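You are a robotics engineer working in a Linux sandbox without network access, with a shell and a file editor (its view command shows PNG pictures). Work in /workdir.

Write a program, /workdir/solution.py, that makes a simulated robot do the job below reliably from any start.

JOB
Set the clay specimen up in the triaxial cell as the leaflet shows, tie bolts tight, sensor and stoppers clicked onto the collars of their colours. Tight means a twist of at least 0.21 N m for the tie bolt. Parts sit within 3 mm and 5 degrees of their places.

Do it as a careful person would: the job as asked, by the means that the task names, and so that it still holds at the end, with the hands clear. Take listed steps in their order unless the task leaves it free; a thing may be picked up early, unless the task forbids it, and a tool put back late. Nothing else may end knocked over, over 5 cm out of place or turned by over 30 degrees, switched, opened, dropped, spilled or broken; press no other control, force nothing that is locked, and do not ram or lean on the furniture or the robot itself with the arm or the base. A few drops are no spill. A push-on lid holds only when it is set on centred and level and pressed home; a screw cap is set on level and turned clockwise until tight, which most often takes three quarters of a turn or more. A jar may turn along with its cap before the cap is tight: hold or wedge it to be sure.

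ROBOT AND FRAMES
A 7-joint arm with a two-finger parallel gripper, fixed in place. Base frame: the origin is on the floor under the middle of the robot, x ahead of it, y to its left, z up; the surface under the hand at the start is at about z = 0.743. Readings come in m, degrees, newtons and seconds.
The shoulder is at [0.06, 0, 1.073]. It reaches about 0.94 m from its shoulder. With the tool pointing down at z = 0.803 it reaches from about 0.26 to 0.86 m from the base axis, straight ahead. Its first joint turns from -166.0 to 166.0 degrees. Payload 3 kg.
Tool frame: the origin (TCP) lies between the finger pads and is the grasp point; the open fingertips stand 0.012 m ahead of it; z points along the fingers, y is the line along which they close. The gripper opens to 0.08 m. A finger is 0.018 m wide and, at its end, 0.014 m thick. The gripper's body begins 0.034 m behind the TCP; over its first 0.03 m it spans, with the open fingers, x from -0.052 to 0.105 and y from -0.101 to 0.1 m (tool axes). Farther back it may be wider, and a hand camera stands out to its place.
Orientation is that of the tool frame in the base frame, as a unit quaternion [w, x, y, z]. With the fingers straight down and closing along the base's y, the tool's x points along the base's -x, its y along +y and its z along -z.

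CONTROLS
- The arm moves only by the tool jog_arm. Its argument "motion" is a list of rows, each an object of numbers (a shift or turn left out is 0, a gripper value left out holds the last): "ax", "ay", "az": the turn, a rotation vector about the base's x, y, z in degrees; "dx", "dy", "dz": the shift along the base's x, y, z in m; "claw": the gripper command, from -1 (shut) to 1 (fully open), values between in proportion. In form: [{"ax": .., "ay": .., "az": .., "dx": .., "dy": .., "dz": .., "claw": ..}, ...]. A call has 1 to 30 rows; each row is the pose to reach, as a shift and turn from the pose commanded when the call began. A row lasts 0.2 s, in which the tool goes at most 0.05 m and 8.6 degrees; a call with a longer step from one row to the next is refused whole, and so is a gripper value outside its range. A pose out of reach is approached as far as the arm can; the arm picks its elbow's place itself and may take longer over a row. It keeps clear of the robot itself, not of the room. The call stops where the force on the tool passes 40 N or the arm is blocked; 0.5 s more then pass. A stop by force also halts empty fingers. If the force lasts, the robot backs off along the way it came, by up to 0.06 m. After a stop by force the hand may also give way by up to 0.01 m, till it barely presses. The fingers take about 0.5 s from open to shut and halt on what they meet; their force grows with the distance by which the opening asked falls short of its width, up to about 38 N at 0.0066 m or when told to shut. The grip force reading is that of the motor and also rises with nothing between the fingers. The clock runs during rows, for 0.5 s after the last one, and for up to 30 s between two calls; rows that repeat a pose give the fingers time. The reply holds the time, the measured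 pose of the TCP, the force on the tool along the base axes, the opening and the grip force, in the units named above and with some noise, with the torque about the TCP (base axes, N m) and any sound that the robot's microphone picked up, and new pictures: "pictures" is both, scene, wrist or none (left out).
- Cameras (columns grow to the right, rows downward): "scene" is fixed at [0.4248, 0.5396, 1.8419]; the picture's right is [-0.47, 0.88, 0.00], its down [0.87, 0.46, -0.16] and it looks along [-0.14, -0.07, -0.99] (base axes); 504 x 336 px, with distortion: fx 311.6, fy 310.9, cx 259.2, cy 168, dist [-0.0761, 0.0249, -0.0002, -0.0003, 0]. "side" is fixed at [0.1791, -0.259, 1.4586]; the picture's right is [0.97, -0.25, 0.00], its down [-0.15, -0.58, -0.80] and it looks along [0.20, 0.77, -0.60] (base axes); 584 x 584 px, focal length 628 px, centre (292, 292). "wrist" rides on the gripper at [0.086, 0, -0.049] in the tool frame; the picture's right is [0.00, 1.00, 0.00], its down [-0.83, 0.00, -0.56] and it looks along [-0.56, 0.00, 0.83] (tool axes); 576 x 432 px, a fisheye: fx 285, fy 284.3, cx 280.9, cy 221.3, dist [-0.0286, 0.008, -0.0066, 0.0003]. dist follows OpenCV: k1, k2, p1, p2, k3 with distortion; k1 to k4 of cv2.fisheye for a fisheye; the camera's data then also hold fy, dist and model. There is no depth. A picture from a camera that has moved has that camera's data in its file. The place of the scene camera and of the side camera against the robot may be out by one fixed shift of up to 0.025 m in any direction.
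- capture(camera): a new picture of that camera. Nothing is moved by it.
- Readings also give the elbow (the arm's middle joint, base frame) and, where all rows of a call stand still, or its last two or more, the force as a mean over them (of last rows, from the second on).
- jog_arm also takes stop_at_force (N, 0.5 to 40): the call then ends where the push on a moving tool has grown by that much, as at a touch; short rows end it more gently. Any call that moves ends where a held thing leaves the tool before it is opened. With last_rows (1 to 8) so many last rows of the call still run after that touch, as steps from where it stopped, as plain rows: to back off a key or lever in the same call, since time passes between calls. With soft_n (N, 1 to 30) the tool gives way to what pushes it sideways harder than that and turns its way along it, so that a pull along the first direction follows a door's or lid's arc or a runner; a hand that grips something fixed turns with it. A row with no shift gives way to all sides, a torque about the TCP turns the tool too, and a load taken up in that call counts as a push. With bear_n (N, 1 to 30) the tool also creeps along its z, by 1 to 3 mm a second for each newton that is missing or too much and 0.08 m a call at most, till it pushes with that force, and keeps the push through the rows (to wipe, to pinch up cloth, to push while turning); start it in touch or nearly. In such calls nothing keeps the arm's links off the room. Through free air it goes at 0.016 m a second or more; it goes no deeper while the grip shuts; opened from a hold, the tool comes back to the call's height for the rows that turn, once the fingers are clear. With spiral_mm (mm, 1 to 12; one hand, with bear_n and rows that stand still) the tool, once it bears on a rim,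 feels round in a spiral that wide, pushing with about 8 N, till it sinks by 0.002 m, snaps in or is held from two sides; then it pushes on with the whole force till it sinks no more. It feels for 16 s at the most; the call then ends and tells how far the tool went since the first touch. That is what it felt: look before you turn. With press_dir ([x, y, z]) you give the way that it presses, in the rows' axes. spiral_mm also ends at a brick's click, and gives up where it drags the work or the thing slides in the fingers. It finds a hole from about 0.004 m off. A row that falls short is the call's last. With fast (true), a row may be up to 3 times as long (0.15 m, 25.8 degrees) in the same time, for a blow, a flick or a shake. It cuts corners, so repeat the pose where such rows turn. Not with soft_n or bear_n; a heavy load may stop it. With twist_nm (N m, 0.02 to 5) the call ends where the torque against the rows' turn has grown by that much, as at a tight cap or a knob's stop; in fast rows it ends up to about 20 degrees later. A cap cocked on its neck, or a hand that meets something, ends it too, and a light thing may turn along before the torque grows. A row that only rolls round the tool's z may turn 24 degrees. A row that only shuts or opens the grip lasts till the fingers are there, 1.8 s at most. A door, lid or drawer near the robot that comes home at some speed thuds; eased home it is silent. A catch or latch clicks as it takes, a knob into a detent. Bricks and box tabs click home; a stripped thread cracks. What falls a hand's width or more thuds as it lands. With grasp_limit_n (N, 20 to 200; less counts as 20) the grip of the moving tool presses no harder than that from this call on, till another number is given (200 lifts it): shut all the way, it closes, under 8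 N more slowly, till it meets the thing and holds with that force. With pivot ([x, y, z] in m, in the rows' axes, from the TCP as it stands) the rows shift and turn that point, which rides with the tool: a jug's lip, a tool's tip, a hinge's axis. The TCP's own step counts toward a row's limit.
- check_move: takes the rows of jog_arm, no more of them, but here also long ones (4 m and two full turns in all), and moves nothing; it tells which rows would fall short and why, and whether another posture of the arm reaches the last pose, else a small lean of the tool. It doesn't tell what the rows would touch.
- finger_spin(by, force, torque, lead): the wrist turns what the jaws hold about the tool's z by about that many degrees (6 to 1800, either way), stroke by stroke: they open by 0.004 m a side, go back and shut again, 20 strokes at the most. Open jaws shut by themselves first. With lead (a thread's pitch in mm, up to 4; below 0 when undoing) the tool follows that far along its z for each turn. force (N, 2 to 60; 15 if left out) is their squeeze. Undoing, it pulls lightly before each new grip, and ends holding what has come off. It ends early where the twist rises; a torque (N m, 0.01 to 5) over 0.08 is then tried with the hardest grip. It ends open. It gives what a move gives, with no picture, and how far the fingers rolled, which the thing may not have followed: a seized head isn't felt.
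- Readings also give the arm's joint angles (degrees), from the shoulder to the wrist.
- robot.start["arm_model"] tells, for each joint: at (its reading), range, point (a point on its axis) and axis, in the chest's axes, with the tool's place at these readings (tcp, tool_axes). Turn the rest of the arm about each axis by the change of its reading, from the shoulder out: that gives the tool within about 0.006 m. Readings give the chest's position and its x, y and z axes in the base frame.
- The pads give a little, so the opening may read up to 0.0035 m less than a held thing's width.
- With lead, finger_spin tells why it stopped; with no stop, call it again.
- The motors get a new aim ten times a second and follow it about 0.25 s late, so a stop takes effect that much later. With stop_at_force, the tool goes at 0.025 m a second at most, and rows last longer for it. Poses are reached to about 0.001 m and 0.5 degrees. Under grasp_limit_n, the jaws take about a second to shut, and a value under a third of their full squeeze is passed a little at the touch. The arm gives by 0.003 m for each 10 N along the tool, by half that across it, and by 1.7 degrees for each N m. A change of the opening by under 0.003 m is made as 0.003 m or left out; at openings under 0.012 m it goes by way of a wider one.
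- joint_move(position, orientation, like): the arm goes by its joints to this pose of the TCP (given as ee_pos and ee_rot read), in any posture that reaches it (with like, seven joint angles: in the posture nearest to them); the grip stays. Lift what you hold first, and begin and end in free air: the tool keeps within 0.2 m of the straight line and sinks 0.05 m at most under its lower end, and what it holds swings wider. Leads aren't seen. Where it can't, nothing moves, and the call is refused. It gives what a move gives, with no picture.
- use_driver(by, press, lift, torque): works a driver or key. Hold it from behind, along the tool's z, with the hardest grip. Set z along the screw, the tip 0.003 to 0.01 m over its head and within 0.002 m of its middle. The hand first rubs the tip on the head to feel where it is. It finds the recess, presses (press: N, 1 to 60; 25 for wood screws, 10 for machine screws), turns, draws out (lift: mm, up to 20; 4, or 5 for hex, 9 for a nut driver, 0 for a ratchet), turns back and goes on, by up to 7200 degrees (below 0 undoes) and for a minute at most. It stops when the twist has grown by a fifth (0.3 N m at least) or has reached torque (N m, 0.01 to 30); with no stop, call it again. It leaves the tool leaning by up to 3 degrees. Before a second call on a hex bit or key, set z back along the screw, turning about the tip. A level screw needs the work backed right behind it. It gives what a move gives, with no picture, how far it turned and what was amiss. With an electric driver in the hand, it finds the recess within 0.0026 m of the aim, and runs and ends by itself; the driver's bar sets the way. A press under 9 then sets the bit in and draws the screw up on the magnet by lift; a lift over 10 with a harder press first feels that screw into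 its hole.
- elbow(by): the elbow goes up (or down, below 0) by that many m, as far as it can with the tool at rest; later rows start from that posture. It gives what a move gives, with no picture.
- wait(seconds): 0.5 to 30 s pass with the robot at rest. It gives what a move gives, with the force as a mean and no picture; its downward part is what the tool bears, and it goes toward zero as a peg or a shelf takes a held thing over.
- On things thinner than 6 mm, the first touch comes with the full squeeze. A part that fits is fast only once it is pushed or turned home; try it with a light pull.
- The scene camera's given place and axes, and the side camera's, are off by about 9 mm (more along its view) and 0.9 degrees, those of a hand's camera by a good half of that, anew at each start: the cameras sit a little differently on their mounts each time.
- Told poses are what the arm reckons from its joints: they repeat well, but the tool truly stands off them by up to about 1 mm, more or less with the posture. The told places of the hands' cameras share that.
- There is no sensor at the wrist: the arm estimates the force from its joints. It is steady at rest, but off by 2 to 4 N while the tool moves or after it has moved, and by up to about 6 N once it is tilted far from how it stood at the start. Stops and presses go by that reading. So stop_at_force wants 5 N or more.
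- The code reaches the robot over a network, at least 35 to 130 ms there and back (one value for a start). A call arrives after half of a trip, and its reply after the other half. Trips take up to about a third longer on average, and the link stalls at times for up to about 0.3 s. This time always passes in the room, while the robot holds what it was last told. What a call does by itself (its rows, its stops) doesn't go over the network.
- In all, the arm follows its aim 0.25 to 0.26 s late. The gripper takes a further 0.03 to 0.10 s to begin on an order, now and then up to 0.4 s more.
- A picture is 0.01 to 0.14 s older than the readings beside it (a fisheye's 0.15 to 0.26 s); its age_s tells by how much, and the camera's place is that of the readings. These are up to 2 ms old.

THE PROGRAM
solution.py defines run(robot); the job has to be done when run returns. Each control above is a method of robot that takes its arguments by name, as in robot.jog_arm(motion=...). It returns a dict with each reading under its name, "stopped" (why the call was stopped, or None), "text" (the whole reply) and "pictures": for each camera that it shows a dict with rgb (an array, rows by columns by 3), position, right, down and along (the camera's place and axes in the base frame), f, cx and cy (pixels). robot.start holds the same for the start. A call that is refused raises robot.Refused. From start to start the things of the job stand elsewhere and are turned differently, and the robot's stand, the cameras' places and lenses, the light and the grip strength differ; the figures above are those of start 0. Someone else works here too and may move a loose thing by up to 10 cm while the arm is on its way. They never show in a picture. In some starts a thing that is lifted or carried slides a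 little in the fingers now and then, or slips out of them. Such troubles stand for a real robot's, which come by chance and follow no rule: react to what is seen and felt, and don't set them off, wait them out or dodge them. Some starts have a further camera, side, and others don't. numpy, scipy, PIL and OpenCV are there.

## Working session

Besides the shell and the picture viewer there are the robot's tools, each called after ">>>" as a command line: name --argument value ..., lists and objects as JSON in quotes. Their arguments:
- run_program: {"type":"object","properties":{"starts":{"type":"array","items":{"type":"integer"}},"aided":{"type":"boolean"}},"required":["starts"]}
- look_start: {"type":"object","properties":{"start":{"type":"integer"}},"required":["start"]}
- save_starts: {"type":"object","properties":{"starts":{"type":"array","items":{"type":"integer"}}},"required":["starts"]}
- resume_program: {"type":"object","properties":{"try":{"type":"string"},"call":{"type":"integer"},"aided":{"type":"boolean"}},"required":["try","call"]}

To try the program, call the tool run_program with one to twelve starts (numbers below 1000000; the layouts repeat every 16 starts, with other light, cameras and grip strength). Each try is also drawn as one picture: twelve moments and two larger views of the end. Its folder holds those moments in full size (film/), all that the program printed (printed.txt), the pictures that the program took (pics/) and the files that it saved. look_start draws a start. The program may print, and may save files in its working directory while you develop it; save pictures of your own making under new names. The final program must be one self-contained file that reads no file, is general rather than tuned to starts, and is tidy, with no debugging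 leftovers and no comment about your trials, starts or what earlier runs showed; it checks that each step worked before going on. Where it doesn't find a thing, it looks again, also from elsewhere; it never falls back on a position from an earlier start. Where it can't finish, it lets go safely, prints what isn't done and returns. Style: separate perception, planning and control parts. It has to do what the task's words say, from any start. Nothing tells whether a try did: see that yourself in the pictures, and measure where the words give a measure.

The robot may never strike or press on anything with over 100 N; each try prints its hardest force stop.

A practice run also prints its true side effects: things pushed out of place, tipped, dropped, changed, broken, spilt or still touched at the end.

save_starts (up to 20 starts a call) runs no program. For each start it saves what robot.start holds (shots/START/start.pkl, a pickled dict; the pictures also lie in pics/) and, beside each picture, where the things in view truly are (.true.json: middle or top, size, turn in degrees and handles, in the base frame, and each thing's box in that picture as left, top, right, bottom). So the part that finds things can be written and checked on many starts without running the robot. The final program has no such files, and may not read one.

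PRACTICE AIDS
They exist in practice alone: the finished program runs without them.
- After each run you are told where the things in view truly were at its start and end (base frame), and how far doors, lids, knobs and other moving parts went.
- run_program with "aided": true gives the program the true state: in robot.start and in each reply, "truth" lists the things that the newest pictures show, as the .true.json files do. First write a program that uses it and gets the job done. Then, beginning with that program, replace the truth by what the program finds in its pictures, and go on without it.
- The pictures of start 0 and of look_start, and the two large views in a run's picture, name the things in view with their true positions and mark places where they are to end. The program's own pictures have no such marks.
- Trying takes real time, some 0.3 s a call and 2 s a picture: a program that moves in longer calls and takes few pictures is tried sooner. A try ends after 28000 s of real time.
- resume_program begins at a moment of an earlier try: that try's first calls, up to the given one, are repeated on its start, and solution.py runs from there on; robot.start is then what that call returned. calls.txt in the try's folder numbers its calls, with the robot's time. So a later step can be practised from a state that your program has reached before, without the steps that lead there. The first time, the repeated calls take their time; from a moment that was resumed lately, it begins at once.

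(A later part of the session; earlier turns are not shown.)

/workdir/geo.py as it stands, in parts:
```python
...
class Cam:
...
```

```bash
cd /workdir; grep -E "^(base|manif|red|blue|sensor|piston|disc|rack|bolt|head|wall|spec|platen|out of)" runs/003_start0/printed.txt; cat > dv.py <<'E'
import pickle,cv2,numpy as np,glob,json
from geo import *
def sheet(ims,cols,name,scale=1):
    ims=[cv2.resize(np.ascontiguousarray(i),None,fx=scale,fy=scale,interpolation=cv2.INTER_CUBIC if scale>1 else cv2.INTER_AREA) for i in ims]
    h=max(i.shape[0] for i in ims); w=max(i.shape[1] for i in ims)
    rows=(len(ims)+cols-1)//cols; S=np.zeros((rows*h,cols*w,3),np.uint8)
    for k,i in enumerate(ims): S[k//cols*h:k//cols*h+i.shape[0],k%cols*w:k%cols*w+i.shape[1]]=i if i.ndim==3 else i[...,None]
    cv2.imwrite(f'/workdir/tmp/{name}.png',S[:,:,::-1])
E
python3 -c "
from dv import *
L=pickle.load(open('runs/003_start0/log.pkl','rb'))
W=[l['pictures']['wrist']['rgb'][::-1,::-1] for l in L if 'wrist' in l['pictures']]
sheet([W[i] for i in (0,1,8,9)],2,'a',1.7)
sheet([W[i][40:340,130:460] for i in range(10,22)],4,'b',1.5)
sheet([l['pictures']['side']['rgb'] for l in L if 'side' in l['pictures']]+W[23:],3,'c')
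"
```

```text
base [-0.0001 -0.0001  0.0003] [-0.19  0.18  0.48] [68.4, 23.8, -6.4, 113.4, 3.6, 42.7, 20.4] 2.398599863052368
base [ 0.0003 -0.0004 -0.0003] [-0.08  0.22  0.01] [65.5, 33.6, -4.6, 105.8, 3.7, 40.6, 18.8] 4.751067161560059
base [ 0.0001 -0.0002  0.0004] [-0.14 -0.16 -0.35] [60.4, 46.7, -3.1, 71.6, 9.8, 85.8, 14.6] 7.169185400009155
base [0.0004 0.0004 0.0001] [-0.11 -0.29 -0.25] [61.7, 26.0, -2.4, 83.8, 7.8, 89.2, 17.7] 9.122066259384155
base [-0.0007 -0.0008 -0.0003] [0.06 0.25 0.18] [57.1, 17.3, 1.2, 116.4, -0.8, 46.3, -41.1] 11.708867311477661
base [ 0.0003 -0.0001  0.    ] [-0.13 -0.09 -0.08] [75.9, 23.1, -10.5, 107.7, 5.6, 49.6, 82.4] 14.572394132614136
base [ 0.0003 -0.0001  0.0003] [-0.04  0.16  0.16] [88.8, 31.1, -26.1, 91.7, 15.1, 60.7, 118.7] 17.269614934921265
out of reach, approached as far as the arm can: row 5 (row 5: joint 7 at its end (1 is at the shoulder); short by 0.008 m and 8.0 degrees)
base [-0.0778  0.1098 -0.0005] [ 7.0000e-02 -2.0000e-01 -1.3992e+02] [120.1, 86.5, -101.1, 90.8, 86.2, 101.0, 118.8] 19.0619535446167
out of reach, approached as far as the arm can: row 13 (row 13: the arm would meet the robot's body; short by 0.005 m and 6.0 degrees)
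out of reach, approached as far as the arm can: row 1 (row 1: the arm would meet the robot's body; short by 0.025 m and 7.0 degrees)
manifold [0.0107 0.0281 0.1298] [-0.11 -0.04 35.76] [129.8, 98.7, -107.0, 110.4, 92.6, 108.8, 17.0] 22.33382821083069
out of reach, approached as far as the arm can: row 1 (row 1: the arm would meet the robot's body; short by 0.014 m and 7.0 degrees)
out of reach, approached as far as the arm can: row 1 (row 1: the arm would meet the robot's body; short by 0.022 m and 7.0 degrees)
manifold [0.0517 0.0624 0.1054] [  7.55 -18.87  35.37] [129.8, 98.7, -107.0, 110.4, 92.6, 108.8, 17.0] 24.199270009994507
out of reach, approached as far as the arm can: row 1 (row 1: the arm would meet the robot's body; short by 0.029 m and 7.0 degrees)
out of reach, approached as far as the arm can: row 1 (row 1: the arm would meet the robot's body; short by 0.034 m and 6.0 degrees)
red [ 0.1481 -0.0193  0.1426] [-0.11 -0.04 35.3 ] [129.8, 98.6, -107.0, 110.4, 92.5, 108.8, 16.5] 26.26236844062805
out of reach, approached as far as the arm can: row 1 (row 1: the arm would meet the robot's body; short by 0.021 m and 7.0 degrees)
out of reach, approached as far as the arm can: row 1 (row 1: the arm would meet the robot's body; short by 0.038 m and 7.0 degrees)
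blue [0.0705 0.0795 0.1591] [-0.11 -0.04 35.3 ] [129.8, 98.6, -107.0, 110.4, 92.5, 108.8, 16.5] 28.209360361099243
out of reach, approached as far as the arm can: row 1 (row 1: the arm would meet the robot's body; short by 0.033 m and 7.0 degrees)
out of reach, approached as far as the arm can: row 1 (row 1: the arm would meet the robot's body; short by 0.038 m and 6.0 degrees)
sensor [-0.0195  0.1615  0.1591] [-0.11 -0.04 35.3 ] [129.8, 98.6, -107.0, 110.4, 92.5, 108.8, 16.5] 30.32895255088806
out of reach, approached as far as the arm can: row 1 (row 1: the arm would meet the robot's body; short by 0.027 m and 8.0 degrees)
out of reach, approached as far as the arm can: row 1 (row 1: the arm would meet the robot's body; short by 0.035 m and 8.0 degrees)
sensor [-0.0172  0.188   0.1591] [-1.10e-01  5.00e-02 -5.47e+01] [129.8, 98.6, -107.0, 110.4, 92.5, 108.8, 16.5] 32.31891489028931
out of reach, approached as far as the arm can: row 1 (row 1: the arm would meet the robot's body; short by 0.036 m and 3.0 degrees)
out of reach, approached as far as the arm can: row 1 (row 1: the arm would meet the robot's body; short by 0.038 m and 3.0 degrees)
piston [-0.0748  0.3186  0.0882] [-0.11 -0.03 25.3 ] [129.8, 98.6, -107.0, 110.4, 92.5, 108.8, 16.5] 34.49859571456909
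disc [ 0.0006 -0.0015 -0.0001] [ 0.04 -0.11  0.12] [98.1, 81.9, -85.9, 100.0, 82.6, 84.6, -41.2] 37.65456438064575
rack [0.0001 0.0003 0.0004] [ 0.19 -0.17 -0.03] [98.3, 74.6, -96.2, 101.6, 73.5, 93.0, -49.5] 39.68757462501526
rack [ 0.0007 -0.0004 -0.0006] [ 0.11 -0.02  0.17] [98.6, 78.6, -97.2, 92.1, 78.2, 96.7, 25.3] 41.79946041107178
bolt [-0.0001  0.0004  0.0003] [-0.3   0.12  0.08] [77.8, 76.7, -89.5, 69.9, 77.5, 93.9, -37.4] 43.55790686607361
head [ 0.0003  0.0005 -0.0002] [0.07 0.09 0.02] [114.0, 83.3, -81.8, 48.6, 79.4, 88.4, -33.9] 46.98424053192139
out of reach, approached as far as the arm can: row 1 (row 1: the arm is stretched; short by 0.005 m and 3.0 degrees)
out of reach, approached as far as the arm can: row 1 (row 1: the arm is stretched; short by 0.012 m and 6.0 degrees)
head [ 0.0027 -0.0386  0.0508] [-17.87   1.94 -26.07] [103.6, 80.3, -84.3, 30.4, 79.5, 97.6, -23.2] 48.97289967536926
wall [-0.0001  0.0006  0.0001] [0.25 0.04 0.11] [118.3, 44.4, -50.9, 92.6, 37.9, 62.0, -13.2] 54.400575160980225
spec [ 0.0001  0.0002 -0.0001] [ 0.03 -0.57 -0.34] [126.8, 32.7, -41.9, 109.7, 29.6, 48.7, -11.2] 56.69147729873657
platen [-0.0003  0.0007 -0.0007] [-0.08  0.41 -0.16] [117.6, 53.7, -32.2, 77.7, 30.3, 57.1, -10.6] 59.06201529502869
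```

View /workdir/tmp/a.png

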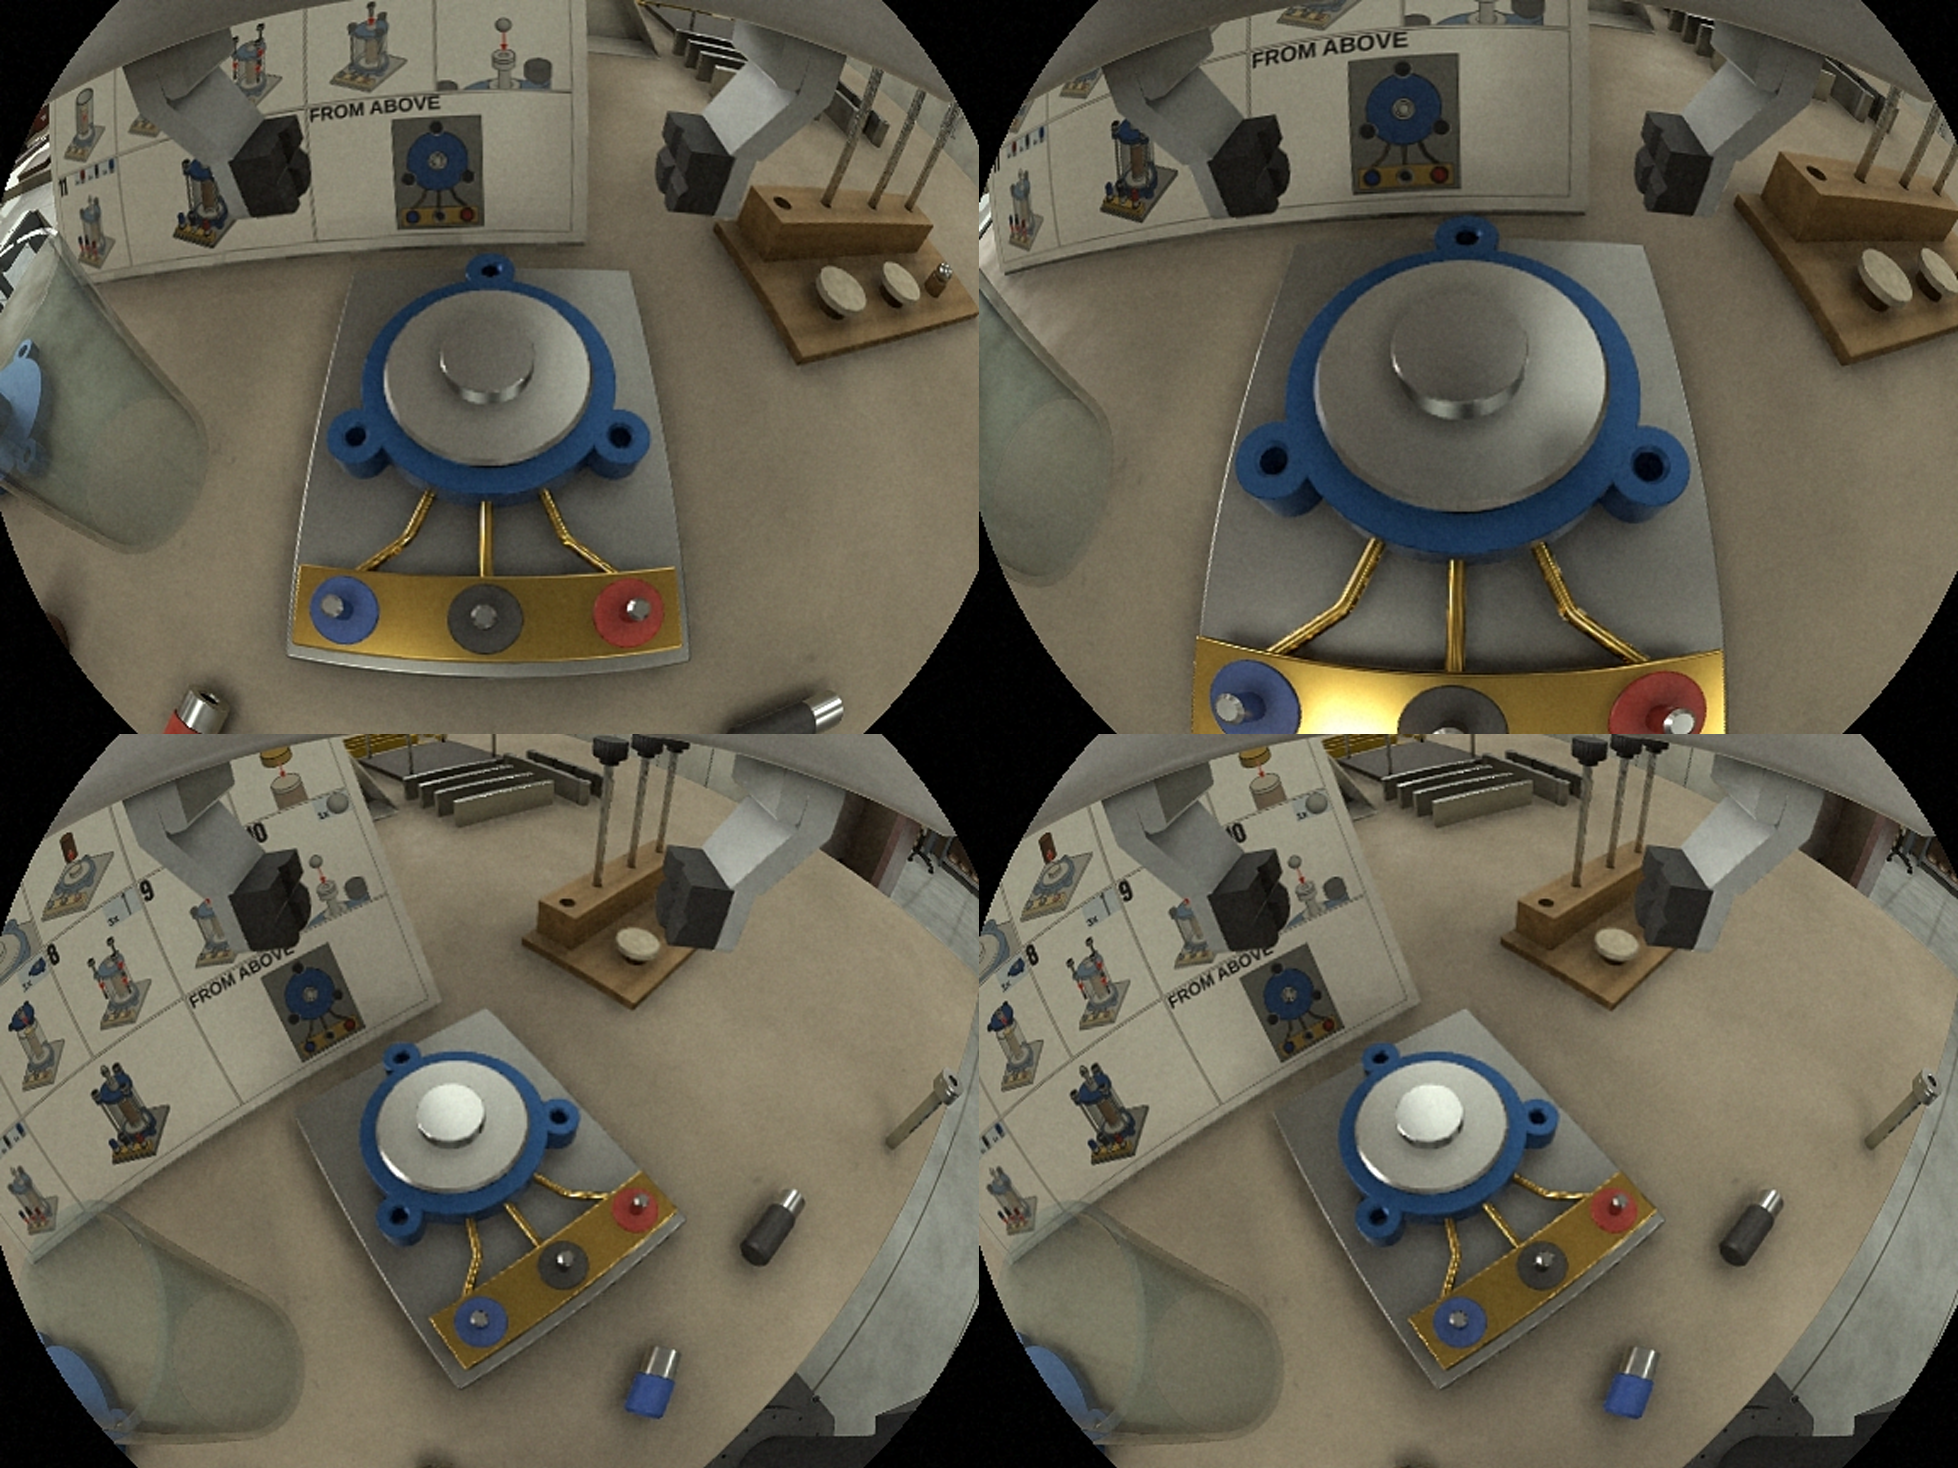

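View /workdir/tmp/b.png

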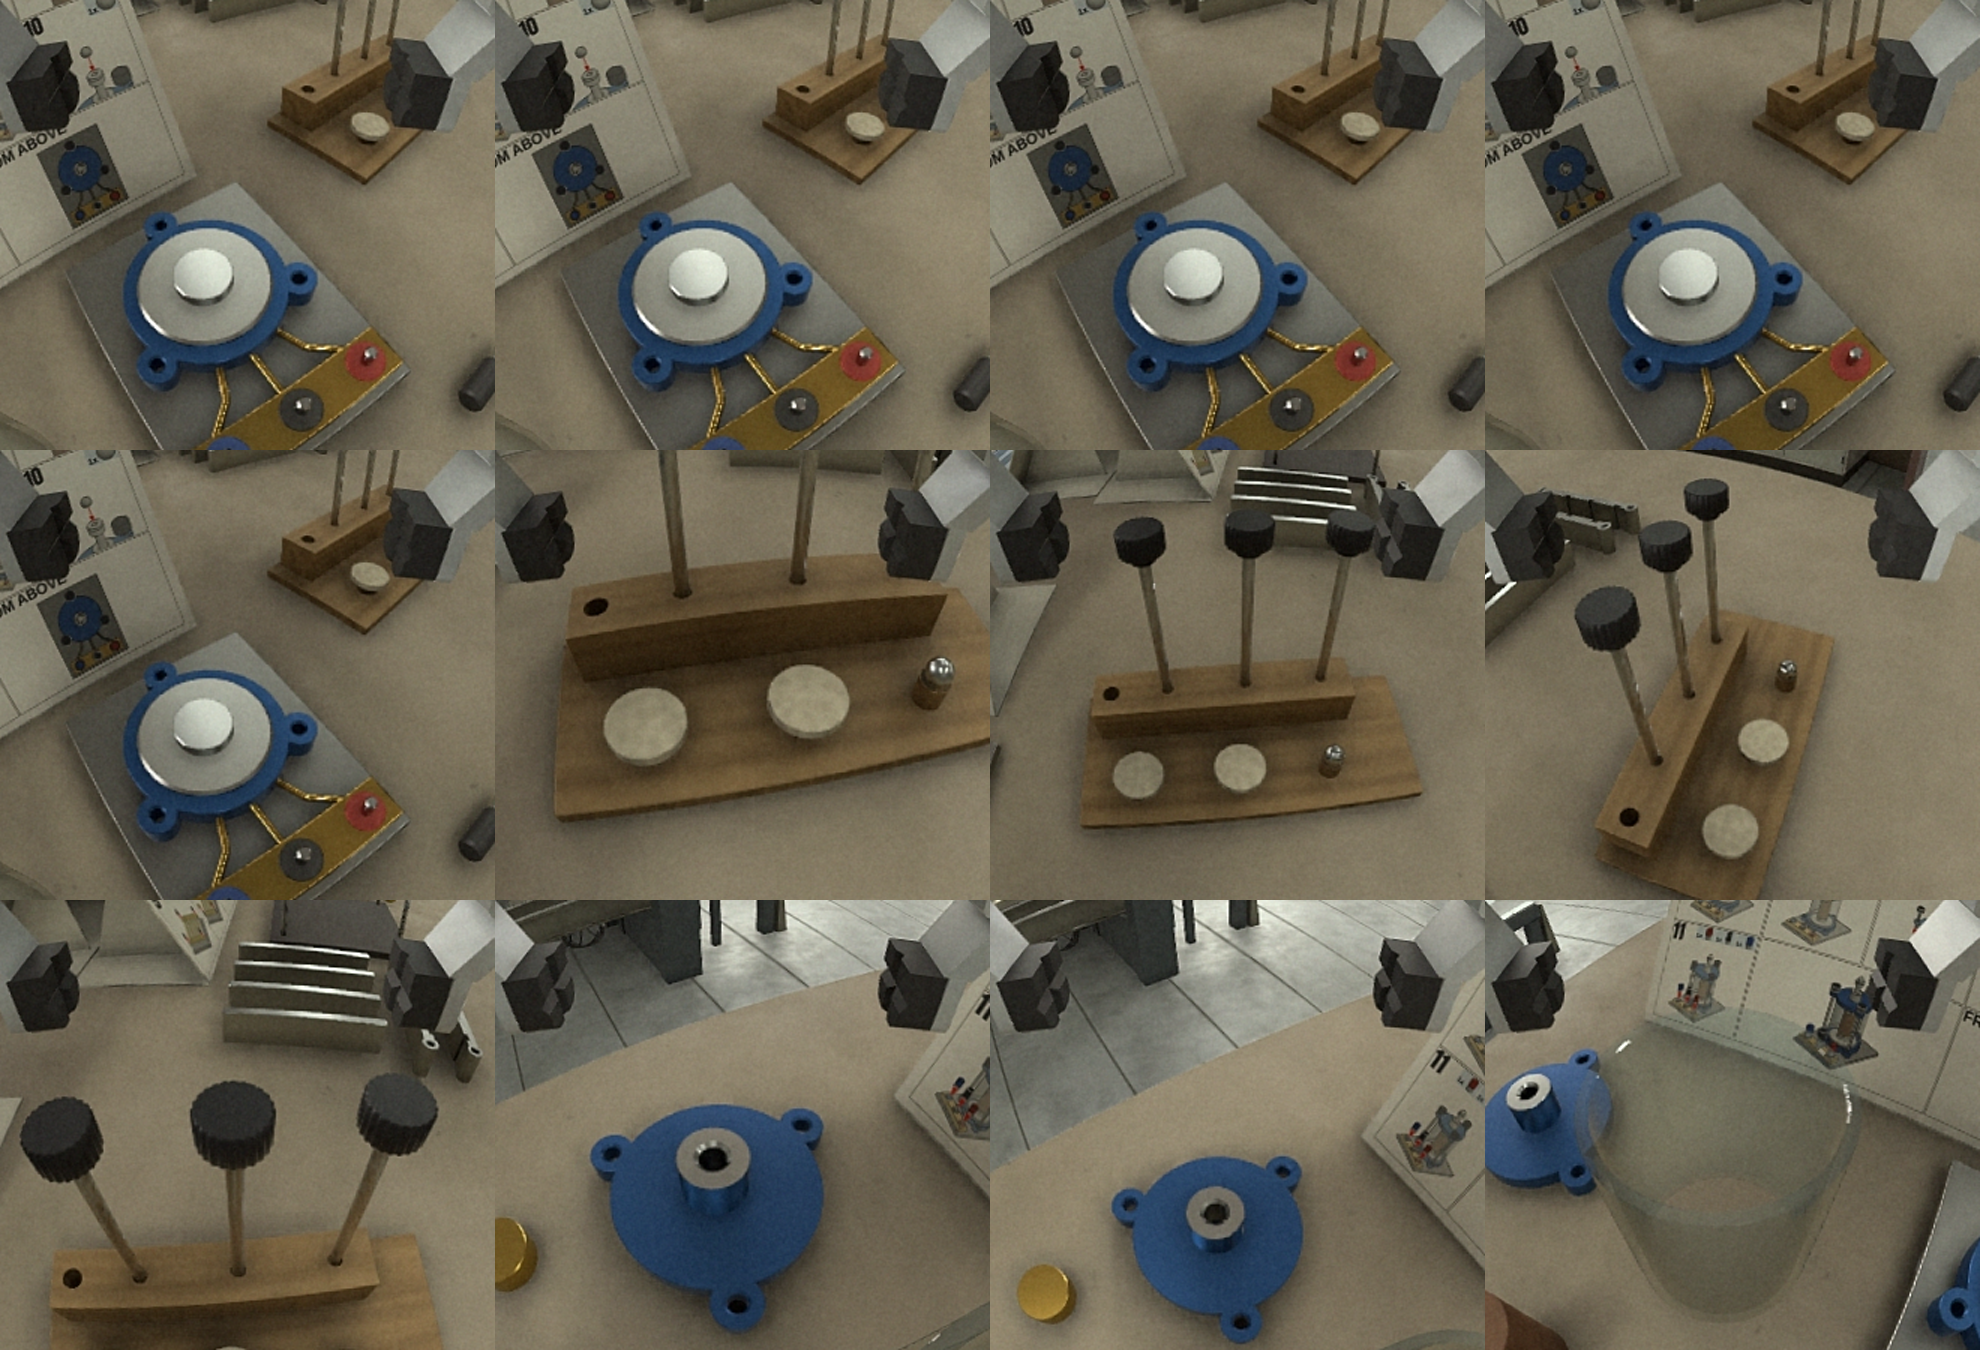

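View /workdir/tmp/c.png

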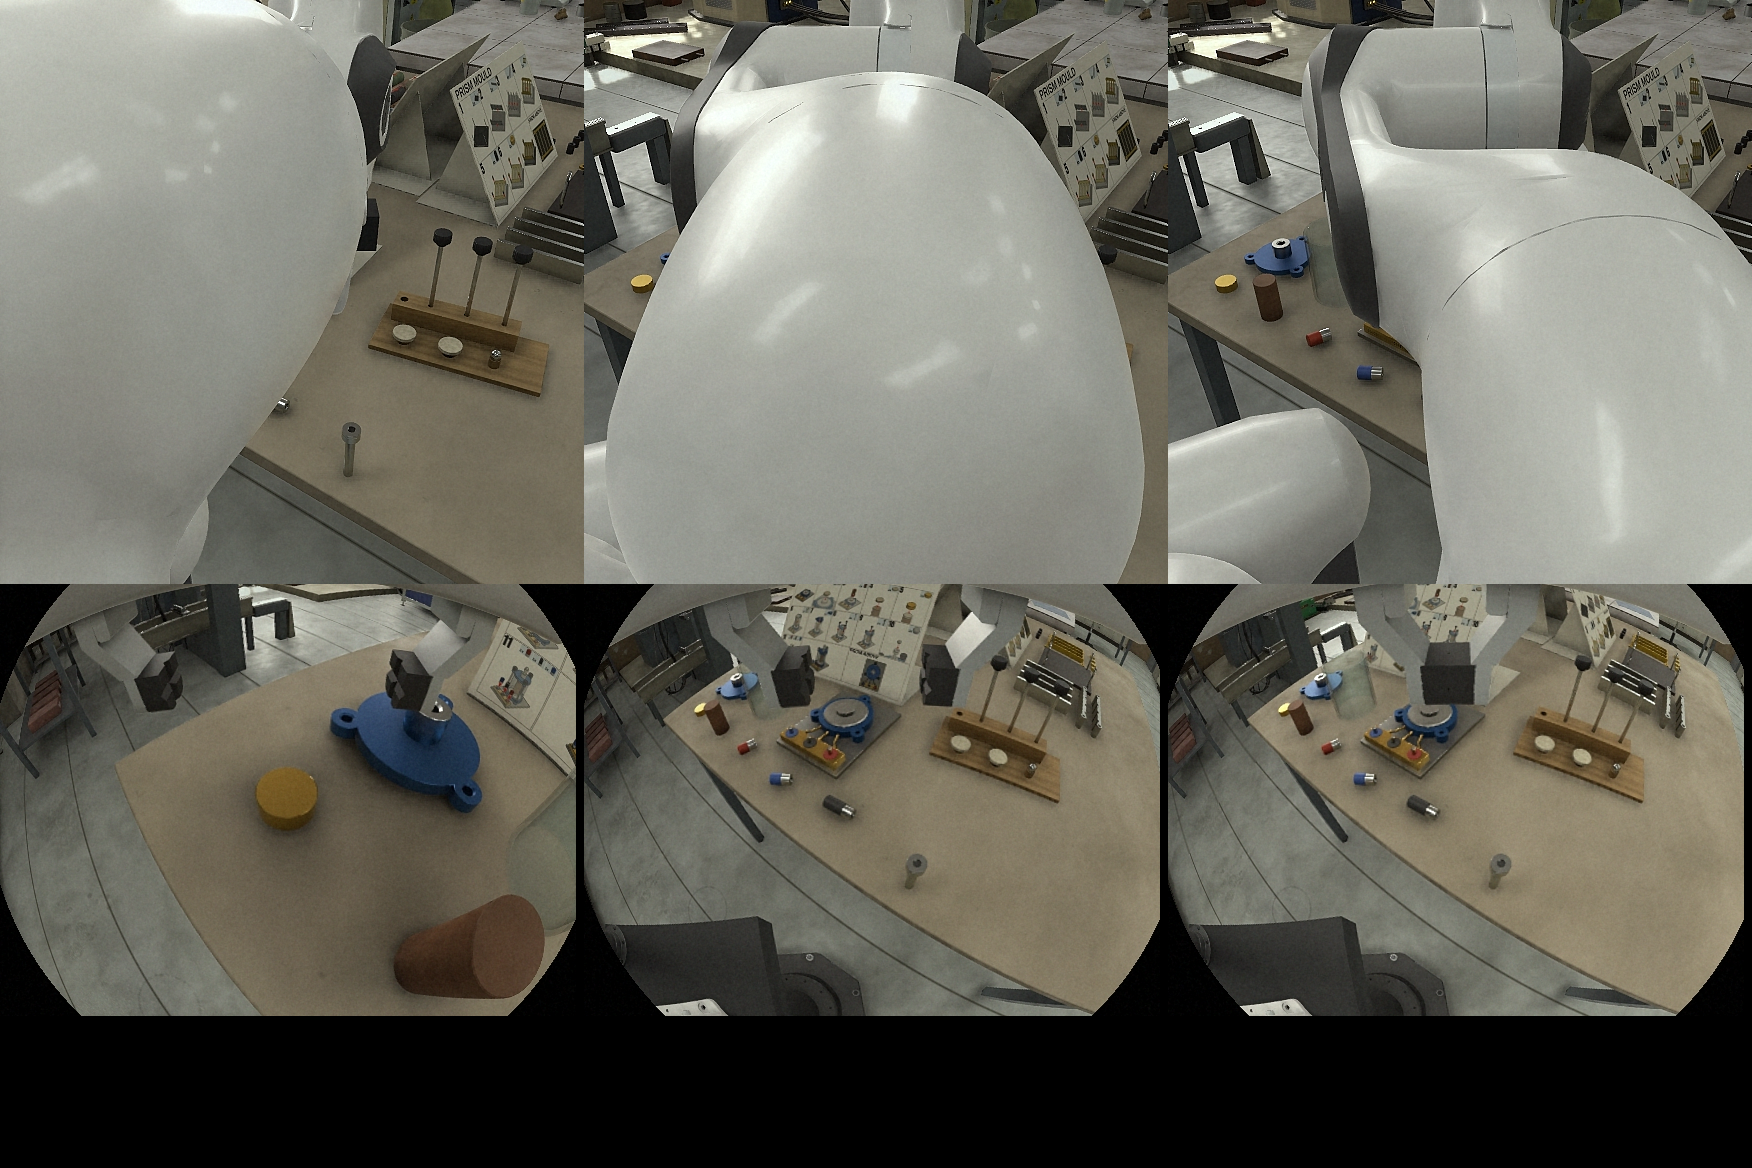

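```bash
cd /workdir; python3 -c "
from dv import *
L=pickle.load(open('runs/003_start0/log.pkl','rb'))
W=[l['pictures']['wrist']['rgb'][::-1,::-1] for l in L if 'wrist' in l['pictures']]
m=np.mean(W[:24],0)
g=lambda a:np.clip((a/110.)**0.8*255,0,255).astype(np.uint8)
sheet([g(m[50:140,110:200]),g(m[50:140,370:460]),g(W[24][50:140,160:250]),g(W[25][50:140,235:325])],4,'a',4)
for i in range(16):
    s=pickle.load(open(f'shots/{i}/start.pkl','rb')); p=s['pictures']['wrist']; c=Cam(p); q=s['ee_rot']; R=Rot.from_quat(q[1:]+q[:1])
    print(i,R.inv().apply(c.pos-s['ee_pos']).round(4),(R.inv()*Rot.from_matrix(c.R)).as_euler('zyx',degrees=True).round(2),p['f'],p['fy'],p['cx'],p['cy'],p['dist'],p['age_s'],p['rgb'].mean((0,1)).round())
print(L[0]['pictures']['wrist'].keys(), L[0]['prev'].keys())
"
```

```text
0 [ 0.0853 -0.0008 -0.0482] [ 8.998e+01 -3.424e+01  3.000e-02] 285.0 284.3 280.9 221.3 [-0.0286  0.008  -0.0066  0.0003] 0.228 [111. 107.  93.]
1 [ 0.0854 -0.001  -0.0487] [ 9.008e+01 -3.422e+01  8.000e-02] 285.0 284.3 280.9 221.3 [-0.0286  0.008  -0.0066  0.0003] 0.228 [120. 116. 112.]
2 [ 0.085  -0.0008 -0.0485] [ 9.000e+01 -3.438e+01 -3.000e-02] 285.0 284.3 280.9 221.3 [-0.0286  0.008  -0.0066  0.0003] 0.241 [130. 128. 115.]
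3 [ 0.0851 -0.0008 -0.0484] [ 8.993e+01 -3.415e+01  4.000e-02] 285.0 284.3 280.9 221.3 [-0.0286  0.008  -0.0066  0.0003] 0.203 [139. 128. 113.]
4 [ 0.0852 -0.0009 -0.0487] [ 8.992e+01 -3.422e+01 -2.000e-02] 285.0 284.3 280.9 221.3 [-0.0286  0.008  -0.0066  0.0003] 0.23 [128. 130. 138.]
5 [ 0.0852 -0.001  -0.0481] [ 89.92 -34.13   0.  ] 285.0 284.3 280.9 221.3 [-0.0286  0.008  -0.0066  0.0003] 0.188 [95. 89. 74.]
6 [ 0.0854 -0.0009 -0.0485] [ 8.992e+01 -3.420e+01  3.000e-02] 285.0 284.3 280.9 221.3 [-0.0286  0.008  -0.0066  0.0003] 0.178 [120. 117. 115.]
7 [ 0.0852 -0.0006 -0.0487] [ 89.97 -34.14  -0.1 ] 285.0 284.3 280.9 221.3 [-0.0286  0.008  -0.0066  0.0003] 0.162 [124. 127. 118.]
8 [ 0.0854 -0.0007 -0.0484] [ 90.08 -34.18   0.12] 285.0 284.3 280.9 221.3 [-0.0286  0.008  -0.0066  0.0003] 0.175 [124. 110.  97.]
9 [ 0.085  -0.0007 -0.0482] [ 89.9  -34.32  -0.09] 285.0 284.3 280.9 221.3 [-0.0286  0.008  -0.0066  0.0003] 0.203 [124. 119. 103.]
10 [ 0.0794 -0.0008 -0.0399] [ 9.010e+01 -3.425e+01  4.000e-02] 285.0 284.3 280.9 221.3 [-0.0286  0.008  -0.0066  0.0003] 0.226 [110. 105. 104.]
11 [ 0.085  -0.001  -0.0486] [ 8.986e+01 -3.411e+01 -7.000e-02] 285.0 284.3 280.9 221.3 [-0.0286  0.008  -0.0066  0.0003] 0.153 [165. 145. 124.]
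12 [ 0.0852 -0.0009 -0.0483] [ 8.992e+01 -3.415e+01 -5.000e-02] 285.0 284.3 280.9 221.3 [-0.0286  0.008  -0.0066  0.0003] 0.231 [125. 114.  94.]
13 [ 0.0851 -0.0009 -0.0484] [ 9.007e+01 -3.410e+01 -1.000e-02] 285.0 284.3 280.9 221.3 [-0.0286  0.008  -0.0066  0.0003] 0.236 [114. 110. 108.]
14 [ 0.0852 -0.0008 -0.0485] [ 89.97 -34.16  -0.  ] 285.0 284.3 280.9 221.3 [-0.0286  0.008  -0.0066  0.0003] 0.17 [109.  94.  90.]
15 [ 0.0849 -0.0008 -0.0486] [ 89.98 -34.16   0.1 ] 285.0 284.3 280.9 221.3 [-0.0286  0.008  -0.0066  0.0003] 0.171 [137. 126. 112.]
dict_keys(['position', 'right', 'down', 'along', 'f', 'cx', 'cy', 'fy', 'dist', 'model', 'age_s', 'rgb']) dict_keys(['stopped', 'text', 'time_s', 'ee_pos', 'ee_rot', 'ft_force', 'wrist_torque', 'finger_gap', 'gripper_force', 'joint angles', 'elbow', "joints allow a turn about the tool's z of", 'chest position', 'chest axes', 'truth', 'pictures'])
```

View /workdir/tmp/a.png

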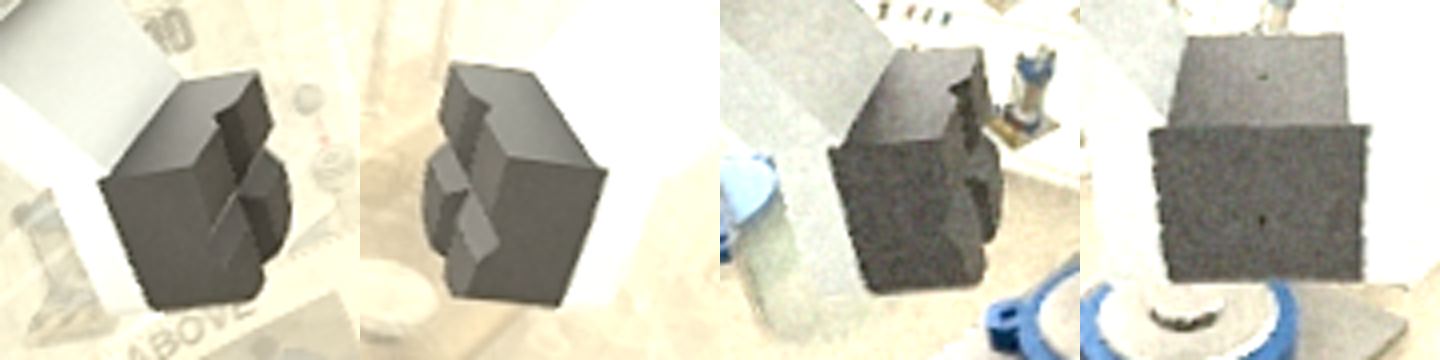

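```bash
cd /workdir; df -h . | tail -1; free -g | head -2; mkdir -p src; cat > src/a_base.py <<'E'
"""Sets a clay specimen up in a triaxial cell, in the order that the leaflet shows.

Sections: geometry, the parts' shapes, perception, planning, control, the job.
Lengths are in metres and angles in degrees; a pose is a 4 x 4 matrix in the base frame.
"""
import itertools

import cv2
import numpy as np
from scipy import ndimage
from scipy.spatial.transform import Rotation

MM = 0.001
UP = np.array([0.0, 0.0, 1.0])


class Failure(Exception):
    """A step could not be done."""


class Dropped(Failure):
    """The held part has left the fingers."""


# ======================================================================================
# Geometry
# ======================================================================================

def pose(position=(0, 0, 0), rotation=np.eye(3)):
    T = np.eye(4)
    T[:3, :3] = rotation
    T[:3, 3] = position
    return T


def turn(x=0.0, y=0.0, z=0.0):
    """The rotation matrix of a rotation vector."""
    return cv2.Rodrigues(np.radians([float(x), float(y), float(z)]))[0]


def turn_vector(R):
    return Rotation.from_matrix(R).as_rotvec(degrees=True)


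def inverse(T):
    return pose(-T[:3, :3].T @ T[:3, 3], T[:3, :3].T)


def apply(T, points):
    return np.asarray(points, float) @ T[:3, :3].T + T[:3, 3]


def shifted(T, shift):
    return pose(T[:3, 3] + shift, T[:3, :3])


def raised(T, by):
    return shifted(T, by * UP)


def at_height(T, z):
    return raised(T, z - T[2, 3])


def unit(v):
    return v / (np.linalg.norm(v, axis=-1, keepdims=True) + 1e-12)


def heading(v):
    return float(np.degrees(np.arctan2(v[1], v[0])))


def direction(angle):
    return turn(z=angle)[:, 0]


def wrap(angle, period=360.0):
    return (angle + period / 2) % period - period / 2


def angle_between(a, b):
    return float(np.degrees(np.arctan2(np.linalg.norm(np.cross(a, b)), np.dot(a, b))))


def aligning(a, b):
    """The smallest rotation that takes direction a to direction b."""
    return turn(*(unit(np.cross(a, b)) * angle_between(a, b)))


def tilt(T):
    return angle_between(T[:3, 2], UP)


def distance(A, B):
    return float(np.linalg.norm(A[:3, 3] - B[:3, 3]))


def flat_distance(A, B):
    return float(np.linalg.norm(A[:2, 3] - B[:2, 3]))


def between(A, B, share):
    w = turn_vector(B[:3, :3] @ A[:3, :3].T)
    return pose(A[:3, 3] + share * (B[:3, 3] - A[:3, 3]), turn(*(share * w)) @ A[:3, :3])


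def hand_rotation(yaw, pitch=0.0):
    """Fingers down and the camera looking toward yaw; pitch swings the fingers that way."""
    return turn(z=yaw) @ turn(y=180.0 - pitch)


E
cat > src/kin.py <<'E'
class Kinematics:
    """The arm's joints, from the robot's own description."""

    def __init__(self, start):
        model = start["arm_model"]
        chest = pose(start["chest position"], np.array(start["chest axes"]).T)
        self.zero = np.array(model["at"], float)
        self.low, self.high = np.array(model["range"], float).T
        self.points = apply(chest, model["point"])
        self.axes = unit(np.array(model["axis"]) @ chest[:3, :3].T)
        tool_axes = Rotation.from_matrix(np.array(model["tool_axes"]).T).as_matrix()
        self.tool = chest @ pose(model["tcp"], tool_axes)
        self.shoulder = self.points[0]

    def forward(self, joints):
        """The tool's pose, and a point on each joint's axis with that axis."""
        R, p = np.eye(3), np.zeros(3)
        points, axes = np.empty((7, 3)), np.empty((7, 3))
        for i, change in enumerate(np.radians(joints - self.zero)):
            points[i], axes[i] = R @ self.points[i] + p, R @ self.axes[i]
            R = R @ cv2.Rodrigues(self.axes[i] * change)[0]
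            p = points[i] - R @ self.points[i]
        return pose(p, R) @ self.tool, points, axes

    def bearing(self, point):
        return heading(np.asarray(point)[:2] - self.shoulder[:2])

    def margin(self, joints):
        return float(np.minimum(joints - self.low, self.high - joints).min())

    def solve(self, goal, seed, keep_elbow=False):
        """Joint angles near the seed that reach the goal, or None."""
        joints = np.clip(np.array(seed, float), self.low, self.high)
        for _ in range(40):
            T, points, axes = self.forward(joints)
            twist = cv2.Rodrigues(goal[:3, :3] @ T[:3, :3].T)[0].ravel()
            error = np.r_[goal[:3, 3] - T[:3, 3], 0.3 * twist]
            if np.linalg.norm(error) < 3e-4:
                return joints
            J = np.vstack([np.cross(axes, T[:3, 3] - points).T, 0.3 * axes.T])
            if keep_elbow:
                J[:, 2] = 0
            step = np.degrees(J.T @ np.linalg.solve(J @ J.T + 1e-4 * np.eye(6), error))
            step *= min(1.0, 25.0 / np.abs(step).max())
            joints = np.clip(joints + step, self.low, self.high)
        return None

    def upright_posture(self, goal):
        """The posture with the elbow straight up and the wrist unflipped, or None."""
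        bearing = self.bearing(goal[:3, 3])
        middle = (self.low[6] + self.high[6]) / 2
        roll = middle + wrap(bearing - heading(goal[:3, 1]) + 90 - middle)
        return self.solve(goal, [bearing, 20, 0, 105, 0, 55, roll], keep_elbow=True)


E
cat > rec.py <<'E'


# ---- development recorder ----
import pickle as _pk, time as _tm, traceback as _tb
class _Rec:
    def __init__(s,robot):
        s._r=robot; s.Refused=robot.Refused; s.start=robot.start; s._f=open('log.pkl','wb'); s._n=0; s._w('start',{},robot.start)
    def _w(s,name,kw,r):
        if isinstance(r,dict):
            r=dict(r)
            if r.get('pictures'):
                r['pictures']={c:dict(p,rgb=cv2.imencode('.png',p['rgb'],[cv2.IMWRITE_PNG_COMPRESSION,1])[1]) for c,p in r['pictures'].items()}
        _pk.dump((name,kw,r),s._f); s._f.flush()
    def __getattr__(s,name):
        f=getattr(s._r,name)
        def call(**kw):
            try: r=f(**kw)
            except s.Refused as e:
                s._w(name,kw,str(e)); raise
            s._w(name,kw,r); return r
        return call
_run=run
def run(robot):
    t=_tm.time(); c=_tm.process_time()
    try: _run(_Rec(robot))
    finally: print('real',round(_tm.time()-t),'cpu',round(_tm.process_time()-c))
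E
cat >> dv.py <<'E'
def load(run):
    if isinstance(run,int): run=glob.glob(f'/workdir/runs/{run:03d}_*')[0]
    L=[]
    with open(run+'/log.pkl','rb') as f:
        while True:
            try: n,kw,r=pickle.load(f)
            except EOFError: break
            if isinstance(r,dict) and r.get('pictures'):
                for p in r['pictures'].values(): p['rgb']=cv2.imdecode(p['rgb'],1)
            L.append((n,kw,r))
    return L
E
cat > /tmp/k.py <<'E'
exec(open('src/a_base.py').read()); exec(open('src/kin.py').read())
import pickle,time
s=pickle.load(open('shots/0/start.pkl','rb')); K=Kinematics(s)
L=pickle.load(open('runs/003_start0/log.pkl','rb'))
for l in L[::4]:
    r=l['prev']; T=K.forward(np.array(r['joint angles']))[0]; print((T[:3,3]-r['ee_pos']).round(4))
for r in (.45,.5,.55,.6):
  for pitch in (25,35,45):
    G=pose([0.06+r,0,0.8],hand_rotation(0,pitch)); t=time.time(); q=K.upright_posture(G); print(r,pitch,None if q is None else q.round(), round(time.time()-t,4))
    if pitch==45:
      for q3 in (20,40,60):
        q=K.solve(G,[-q3,30,q3,120,-100,30,80],True); q2=K.solve(G,[q3,30,-q3,120,100,30,-80],True); print('    ',None if q is None else q.round(),None if q2 is None else q2.round())
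E
python3 /tmp/k.py
cat > exp1.py <<'E'
class A:
    def __init__(s,robot):
        s.r=robot; s.K=Kinematics(robot.start); s.set(robot.start)
    def set(s,r):
        s.last=r; q=r['ee_rot']; s.T=pose(r['ee_pos'],Rotation.from_quat(q[1:]+q[:1]).as_matrix()); return r
    def jm(s,T,q=None):
        q=s.K.upright_posture(T) if q is None else q
        x=Rotation.from_matrix(T[:3,:3]).as_quat(); t=s.last['time_s']; q0=np.array(s.last['joint angles'])
        r=s.set(s.r.joint_move(position=T[:3,3].tolist(),orientation=[x[3],x[0],x[1],x[2]],like=q.tolist()))
        print('jm',q.round(),r['joint angles'],round(r['time_s']-t,1),np.abs(q-q0).max().round(),(T[:3,3]-s.T[:3,3]).round(4),r['stopped'])
    def move(s,T,claw=None,step=0.03,hold=0,**kw):
        d=T[:3,3]-s.T[:3,3]; w=turn_vector(T[:3,:3]@s.T[:3,:3].T)
        n=max(1,int(np.ceil(max(np.linalg.norm(d)/step,np.linalg.norm(w)/8))))
        rows=[dict(zip(('dx','dy','dz','ax','ay','az'),map(float,np.r_[d,w]*i/n))) for i in list(range(1,n+1))+[n]*hold]
        if claw is not None:
            for r in rows: r['claw']=claw
        return s.set(s.r.jog_arm(motion=rows,**kw))
E
cat > exp2.py <<'E'
def run(robot):
    a=A(robot)
    def look(P,yaw,dist,pitch=0):
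        R=hand_rotation(yaw,pitch)
        T=pose(np.array(P)-R@[-0.56,0,0.83]*dist-R@[0.086,0,-0.049],R)
        if a.T[2,3]<0.97: a.move(at_height(a.T,0.98))
        a.jm(at_height(T,max(0.98,T[2,3])))
        r=a.move(T,hold=2,pictures='wrist')
        print((T[:3,3]-a.T[:3,3]).round(4),r['stopped'],r['joint angles'])
    B=[0.365,0.56,0.77]
    for yaw,d,pi in((40,.22,0),(130,.25,0),(170,.28,0),(-50,.27,0),(40,.2,-35),(40,.26,20),(100,.22,-25),(-20,.22,-25)): look(B,yaw,d,pi)
    look([0.29,0.497,0.775],40,.13)
    look([0.29,0.497,0.775],40,.16,20)
    look([0.157,0.548,0.754],40,.14)
    look([0.226,0.442,0.754],70,.11)
    look([0.226,0.442,0.754],160,.11)
    look([0.226,0.442,0.754],230,.13)
    look([0.316,0.36,0.754],45,.11)
    look([0.316,0.36,0.754],-45,.11)
    look([0.316,0.36,0.754],200,.11)
    look([0.384,0.214,0.8],30,.15)
    look([0.384,0.214,0.8],120,.15,20)
    look([0.669,0.34,0.775],30,.15)
    look([0.585,0.408,0.77],40,.19,20)
    look([0.118,0.816,0.77],100,.16,10)
    look([0.118,0.816,0.77],160,.25)
    look([0.208,0.68,0.83],60,.2,-20)
    for yaw in (-15,30,75):
        a.jm(pose([0.33,0.2,1.08],hand_rotation(yaw))); robot.capture(camera='side')
E
cat src/a_base.py src/kin.py exp1.py exp2.py rec.py > solution.py
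```

```text
/dev/vda        252G  1.5G   80G   2% /
               total        used        free      shared  buff/cache   available
Mem:               3           0           3           0           0           3
[ 0.0005 -0.0005  0.0006]
[-0.0001 -0.     -0.0006]
[-0.0001  0.0001 -0.0006]
[-0.0002 -0.0001 -0.0002]
[-0.0003 -0.0002 -0.0003]
[-0.0005  0.0001 -0.0001]
[0.0003 0.0001 0.0004]
[-0.0006 -0.0003 -0.0001]
0.45 25 [  0.  22.   0. 157.  -0. -24.   0.] 0.0012
0.45 35 None 0.0048
0.45 45 None 0.0048
     None None
     None None
     None [  75.   41.  -60.  148.  161.   34. -125.]
0.5 25 [  0.  25.   0. 149.  -0. -19.   0.] 0.0007
0.5 35 None 0.0048
0.5 45 None 0.0047
     None None
     None None
     [ -74.   50.   60.  140. -155.   34.  113.] [  74.   50.  -60.  140.  155.   34. -113.]
0.55 25 [  0.  29.   0. 140.  -0. -13.   0.] 0.0006
0.55 35 [  0.  33.   0. 142.  -0. -30.   0.] 0.0007
0.55 45 None 0.0049
     None None
     None [  46.   36.  -40.  128.  160.   23. -137.]
     [ -71.   57.   60.  132. -149.   34.  103.] [  71.   57.  -60.  132.  149.   34. -103.]
0.6 25 [  0.  33.   0. 130.  -0.  -8.   0.] 0.0006
0.6 35 [  0.  36.   0. 133.  -0. -24.   0.] 0.0007
0.6 45 None 0.0048
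     None None
     None [  45.   43.  -40.  118.  152.   20. -126.]
     [ -67.   63.   60.  123. -144.   34.   95.] [ 67.  63. -60. 123. 144.  34. -95.]
```

>>> run_program --starts '[0]' --aided true

```text
start 0: the program crashed; ended at 23 s after 12 calls; force stops 0; side effects: none; picture: runs/004_start0/film.png
truly, at the start (base frame, m): porous disc middle [0.556, 0.432, 0.768], turned 51.0 degrees; clay specimen middle [0.083, 0.642, 0.781], turned 117.0 degrees; porous disc middle [0.614, 0.384, 0.768], turned 51.0 degrees; top platen middle [0.005, 0.747, 0.751], turned 106.0 degrees; cell wall middle [0.208, 0.68, 0.808], turned -30.0 degrees; cell head middle [0.118, 0.816, 0.764], turned -39.0 degrees; loading piston middle [0.384, 0.214, 0.787], turned 72.0 degrees; steel ball middle [0.669, 0.34, 0.775], turned 51.0 degrees; tie bolt middle [0.617, 0.466, 0.841], turned 51.0 degrees; tie bolt middle [0.664, 0.428, 0.841], turned 51.0 degrees; tie bolt middle [0.71, 0.39, 0.841], turned 51.0 degrees; blue stopper middle [0.226, 0.442, 0.754], turned -19.0 degrees; pressure sensor middle [0.316, 0.36, 0.754], turned -45.0 degrees; red stopper middle [0.157, 0.548, 0.754], turned 16.0 degrees; cell base middle [0.35, 0.548, 0.766], turned -50.0 degrees
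truly, at the end (base frame, m): porous disc middle [0.556, 0.432, 0.768], turned 51.0 degrees; clay specimen middle [0.083, 0.642, 0.781], turned 117.0 degrees; porous disc middle [0.614, 0.384, 0.768], turned 51.0 degrees; top platen middle [0.005, 0.747, 0.751], turned 106.0 degrees; cell wall middle [0.208, 0.68, 0.808], turned -30.0 degrees; cell head middle [0.118, 0.816, 0.764], turned -39.0 degrees; loading piston middle [0.384, 0.214, 0.787], turned 72.0 degrees; steel ball middle [0.669, 0.34, 0.775], turned 51.0 degrees; tie bolt middle [0.617, 0.466, 0.841], turned 51.0 degrees; tie bolt middle [0.664, 0.428, 0.841], turned 51.0 degrees; tie bolt middle [0.71, 0.39, 0.841], turned 51.0 degrees; blue stopper middle [0.226, 0.442, 0.754], turned -19.0 degrees; pressure sensor middle [0.316, 0.36, 0.754], turned -45.0 degrees; red stopper middle [0.157, 0.548, 0.754], turned 16.0 degrees; cell base middle [0.35, 0.548, 0.766], turned -50.0 degrees; leaflet middle [0.422, 0.809, 0.875], turned -48.0 degrees
jm [ 63.  15.   0. 113.   0.  52.  23.] [63.4, 15.0, -0.7, 112.9, 0.1, 52.1, 22.6] 2.1 55.0 [-0.0002  0.0001  0.0005] None
[ 0.0002 -0.0001 -0.0006] None [62.8, 21.6, -0.1, 115.5, -0.2, 42.8, 22.9]
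jm [ 57.  18.   0. 109.   0.  53. -73.] [53.9, 17.6, 3.1, 108.9, -1.2, 53.5, -72.6] 3.1 96.0 [0.0004 0.0001 0.    ] None
[-0.0004 -0.0004  0.0003] None [53.5, 22.0, 3.4, 110.8, -1.7, 47.4, -72.1]
jm [  56.   25.    0.   98.    0.   57. -114.] [53.0, 25.0, 3.0, 97.5, -1.5, 57.8, -113.6] 1.9 42.0 [-0.0002  0.0002 -0.0002] None
[-0.0001  0.0001  0.    ] None [52.9, 26.7, 3.1, 99.3, -2.0, 53.9, -113.1]
jm [ 67.  25.   0.  98.   0.  57. 117.] [67.4, 25.0, -0.8, 97.6, 0.1, 57.5, 116.6] 6.2 230.0 [-0.0001  0.0002  0.0002] None
[ 0.0004 -0.0007  0.0002] None [67.1, 27.4, -0.5, 99.4, 0.5, 52.9, 116.4]
real 13 cpu 0
Traceback (most recent call last):
  File "solution.py", line 237, in run
    try: _run(_Rec(robot))
         ~~~~^^^^^^^^^^^^^
  File "solution.py", line 194, in run
    for yaw,d,pi in((40,.22,0),(130,.25,0),(170,.28,0),(-50,.27,0),(40,.2,-35),(40,.26,20),(100,.22,-25),(-20,.22,-25)): look(B,yaw,d,pi)
                                                                                                                         ~~~~^^^^^^^^^^^^
  File "solution.py", line 190, in look
    a.jm(at_height(T,max(0.98,T[2,3])))
    ~~~~^^^^^^^^^^^^^^^^^^^^^^^^^^^^^^^
  File "solution.py", line 175, in jm
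    r=s.set(s.r.joint_move(position=T[:3,3].tolist(),orientation=[x[3],x[0],x[1],x[2]],like=q.tolist()))
                                                                                            ^^^^^^^^
AttributeError: 'NoneType' object has no attribute 'tolist'
```

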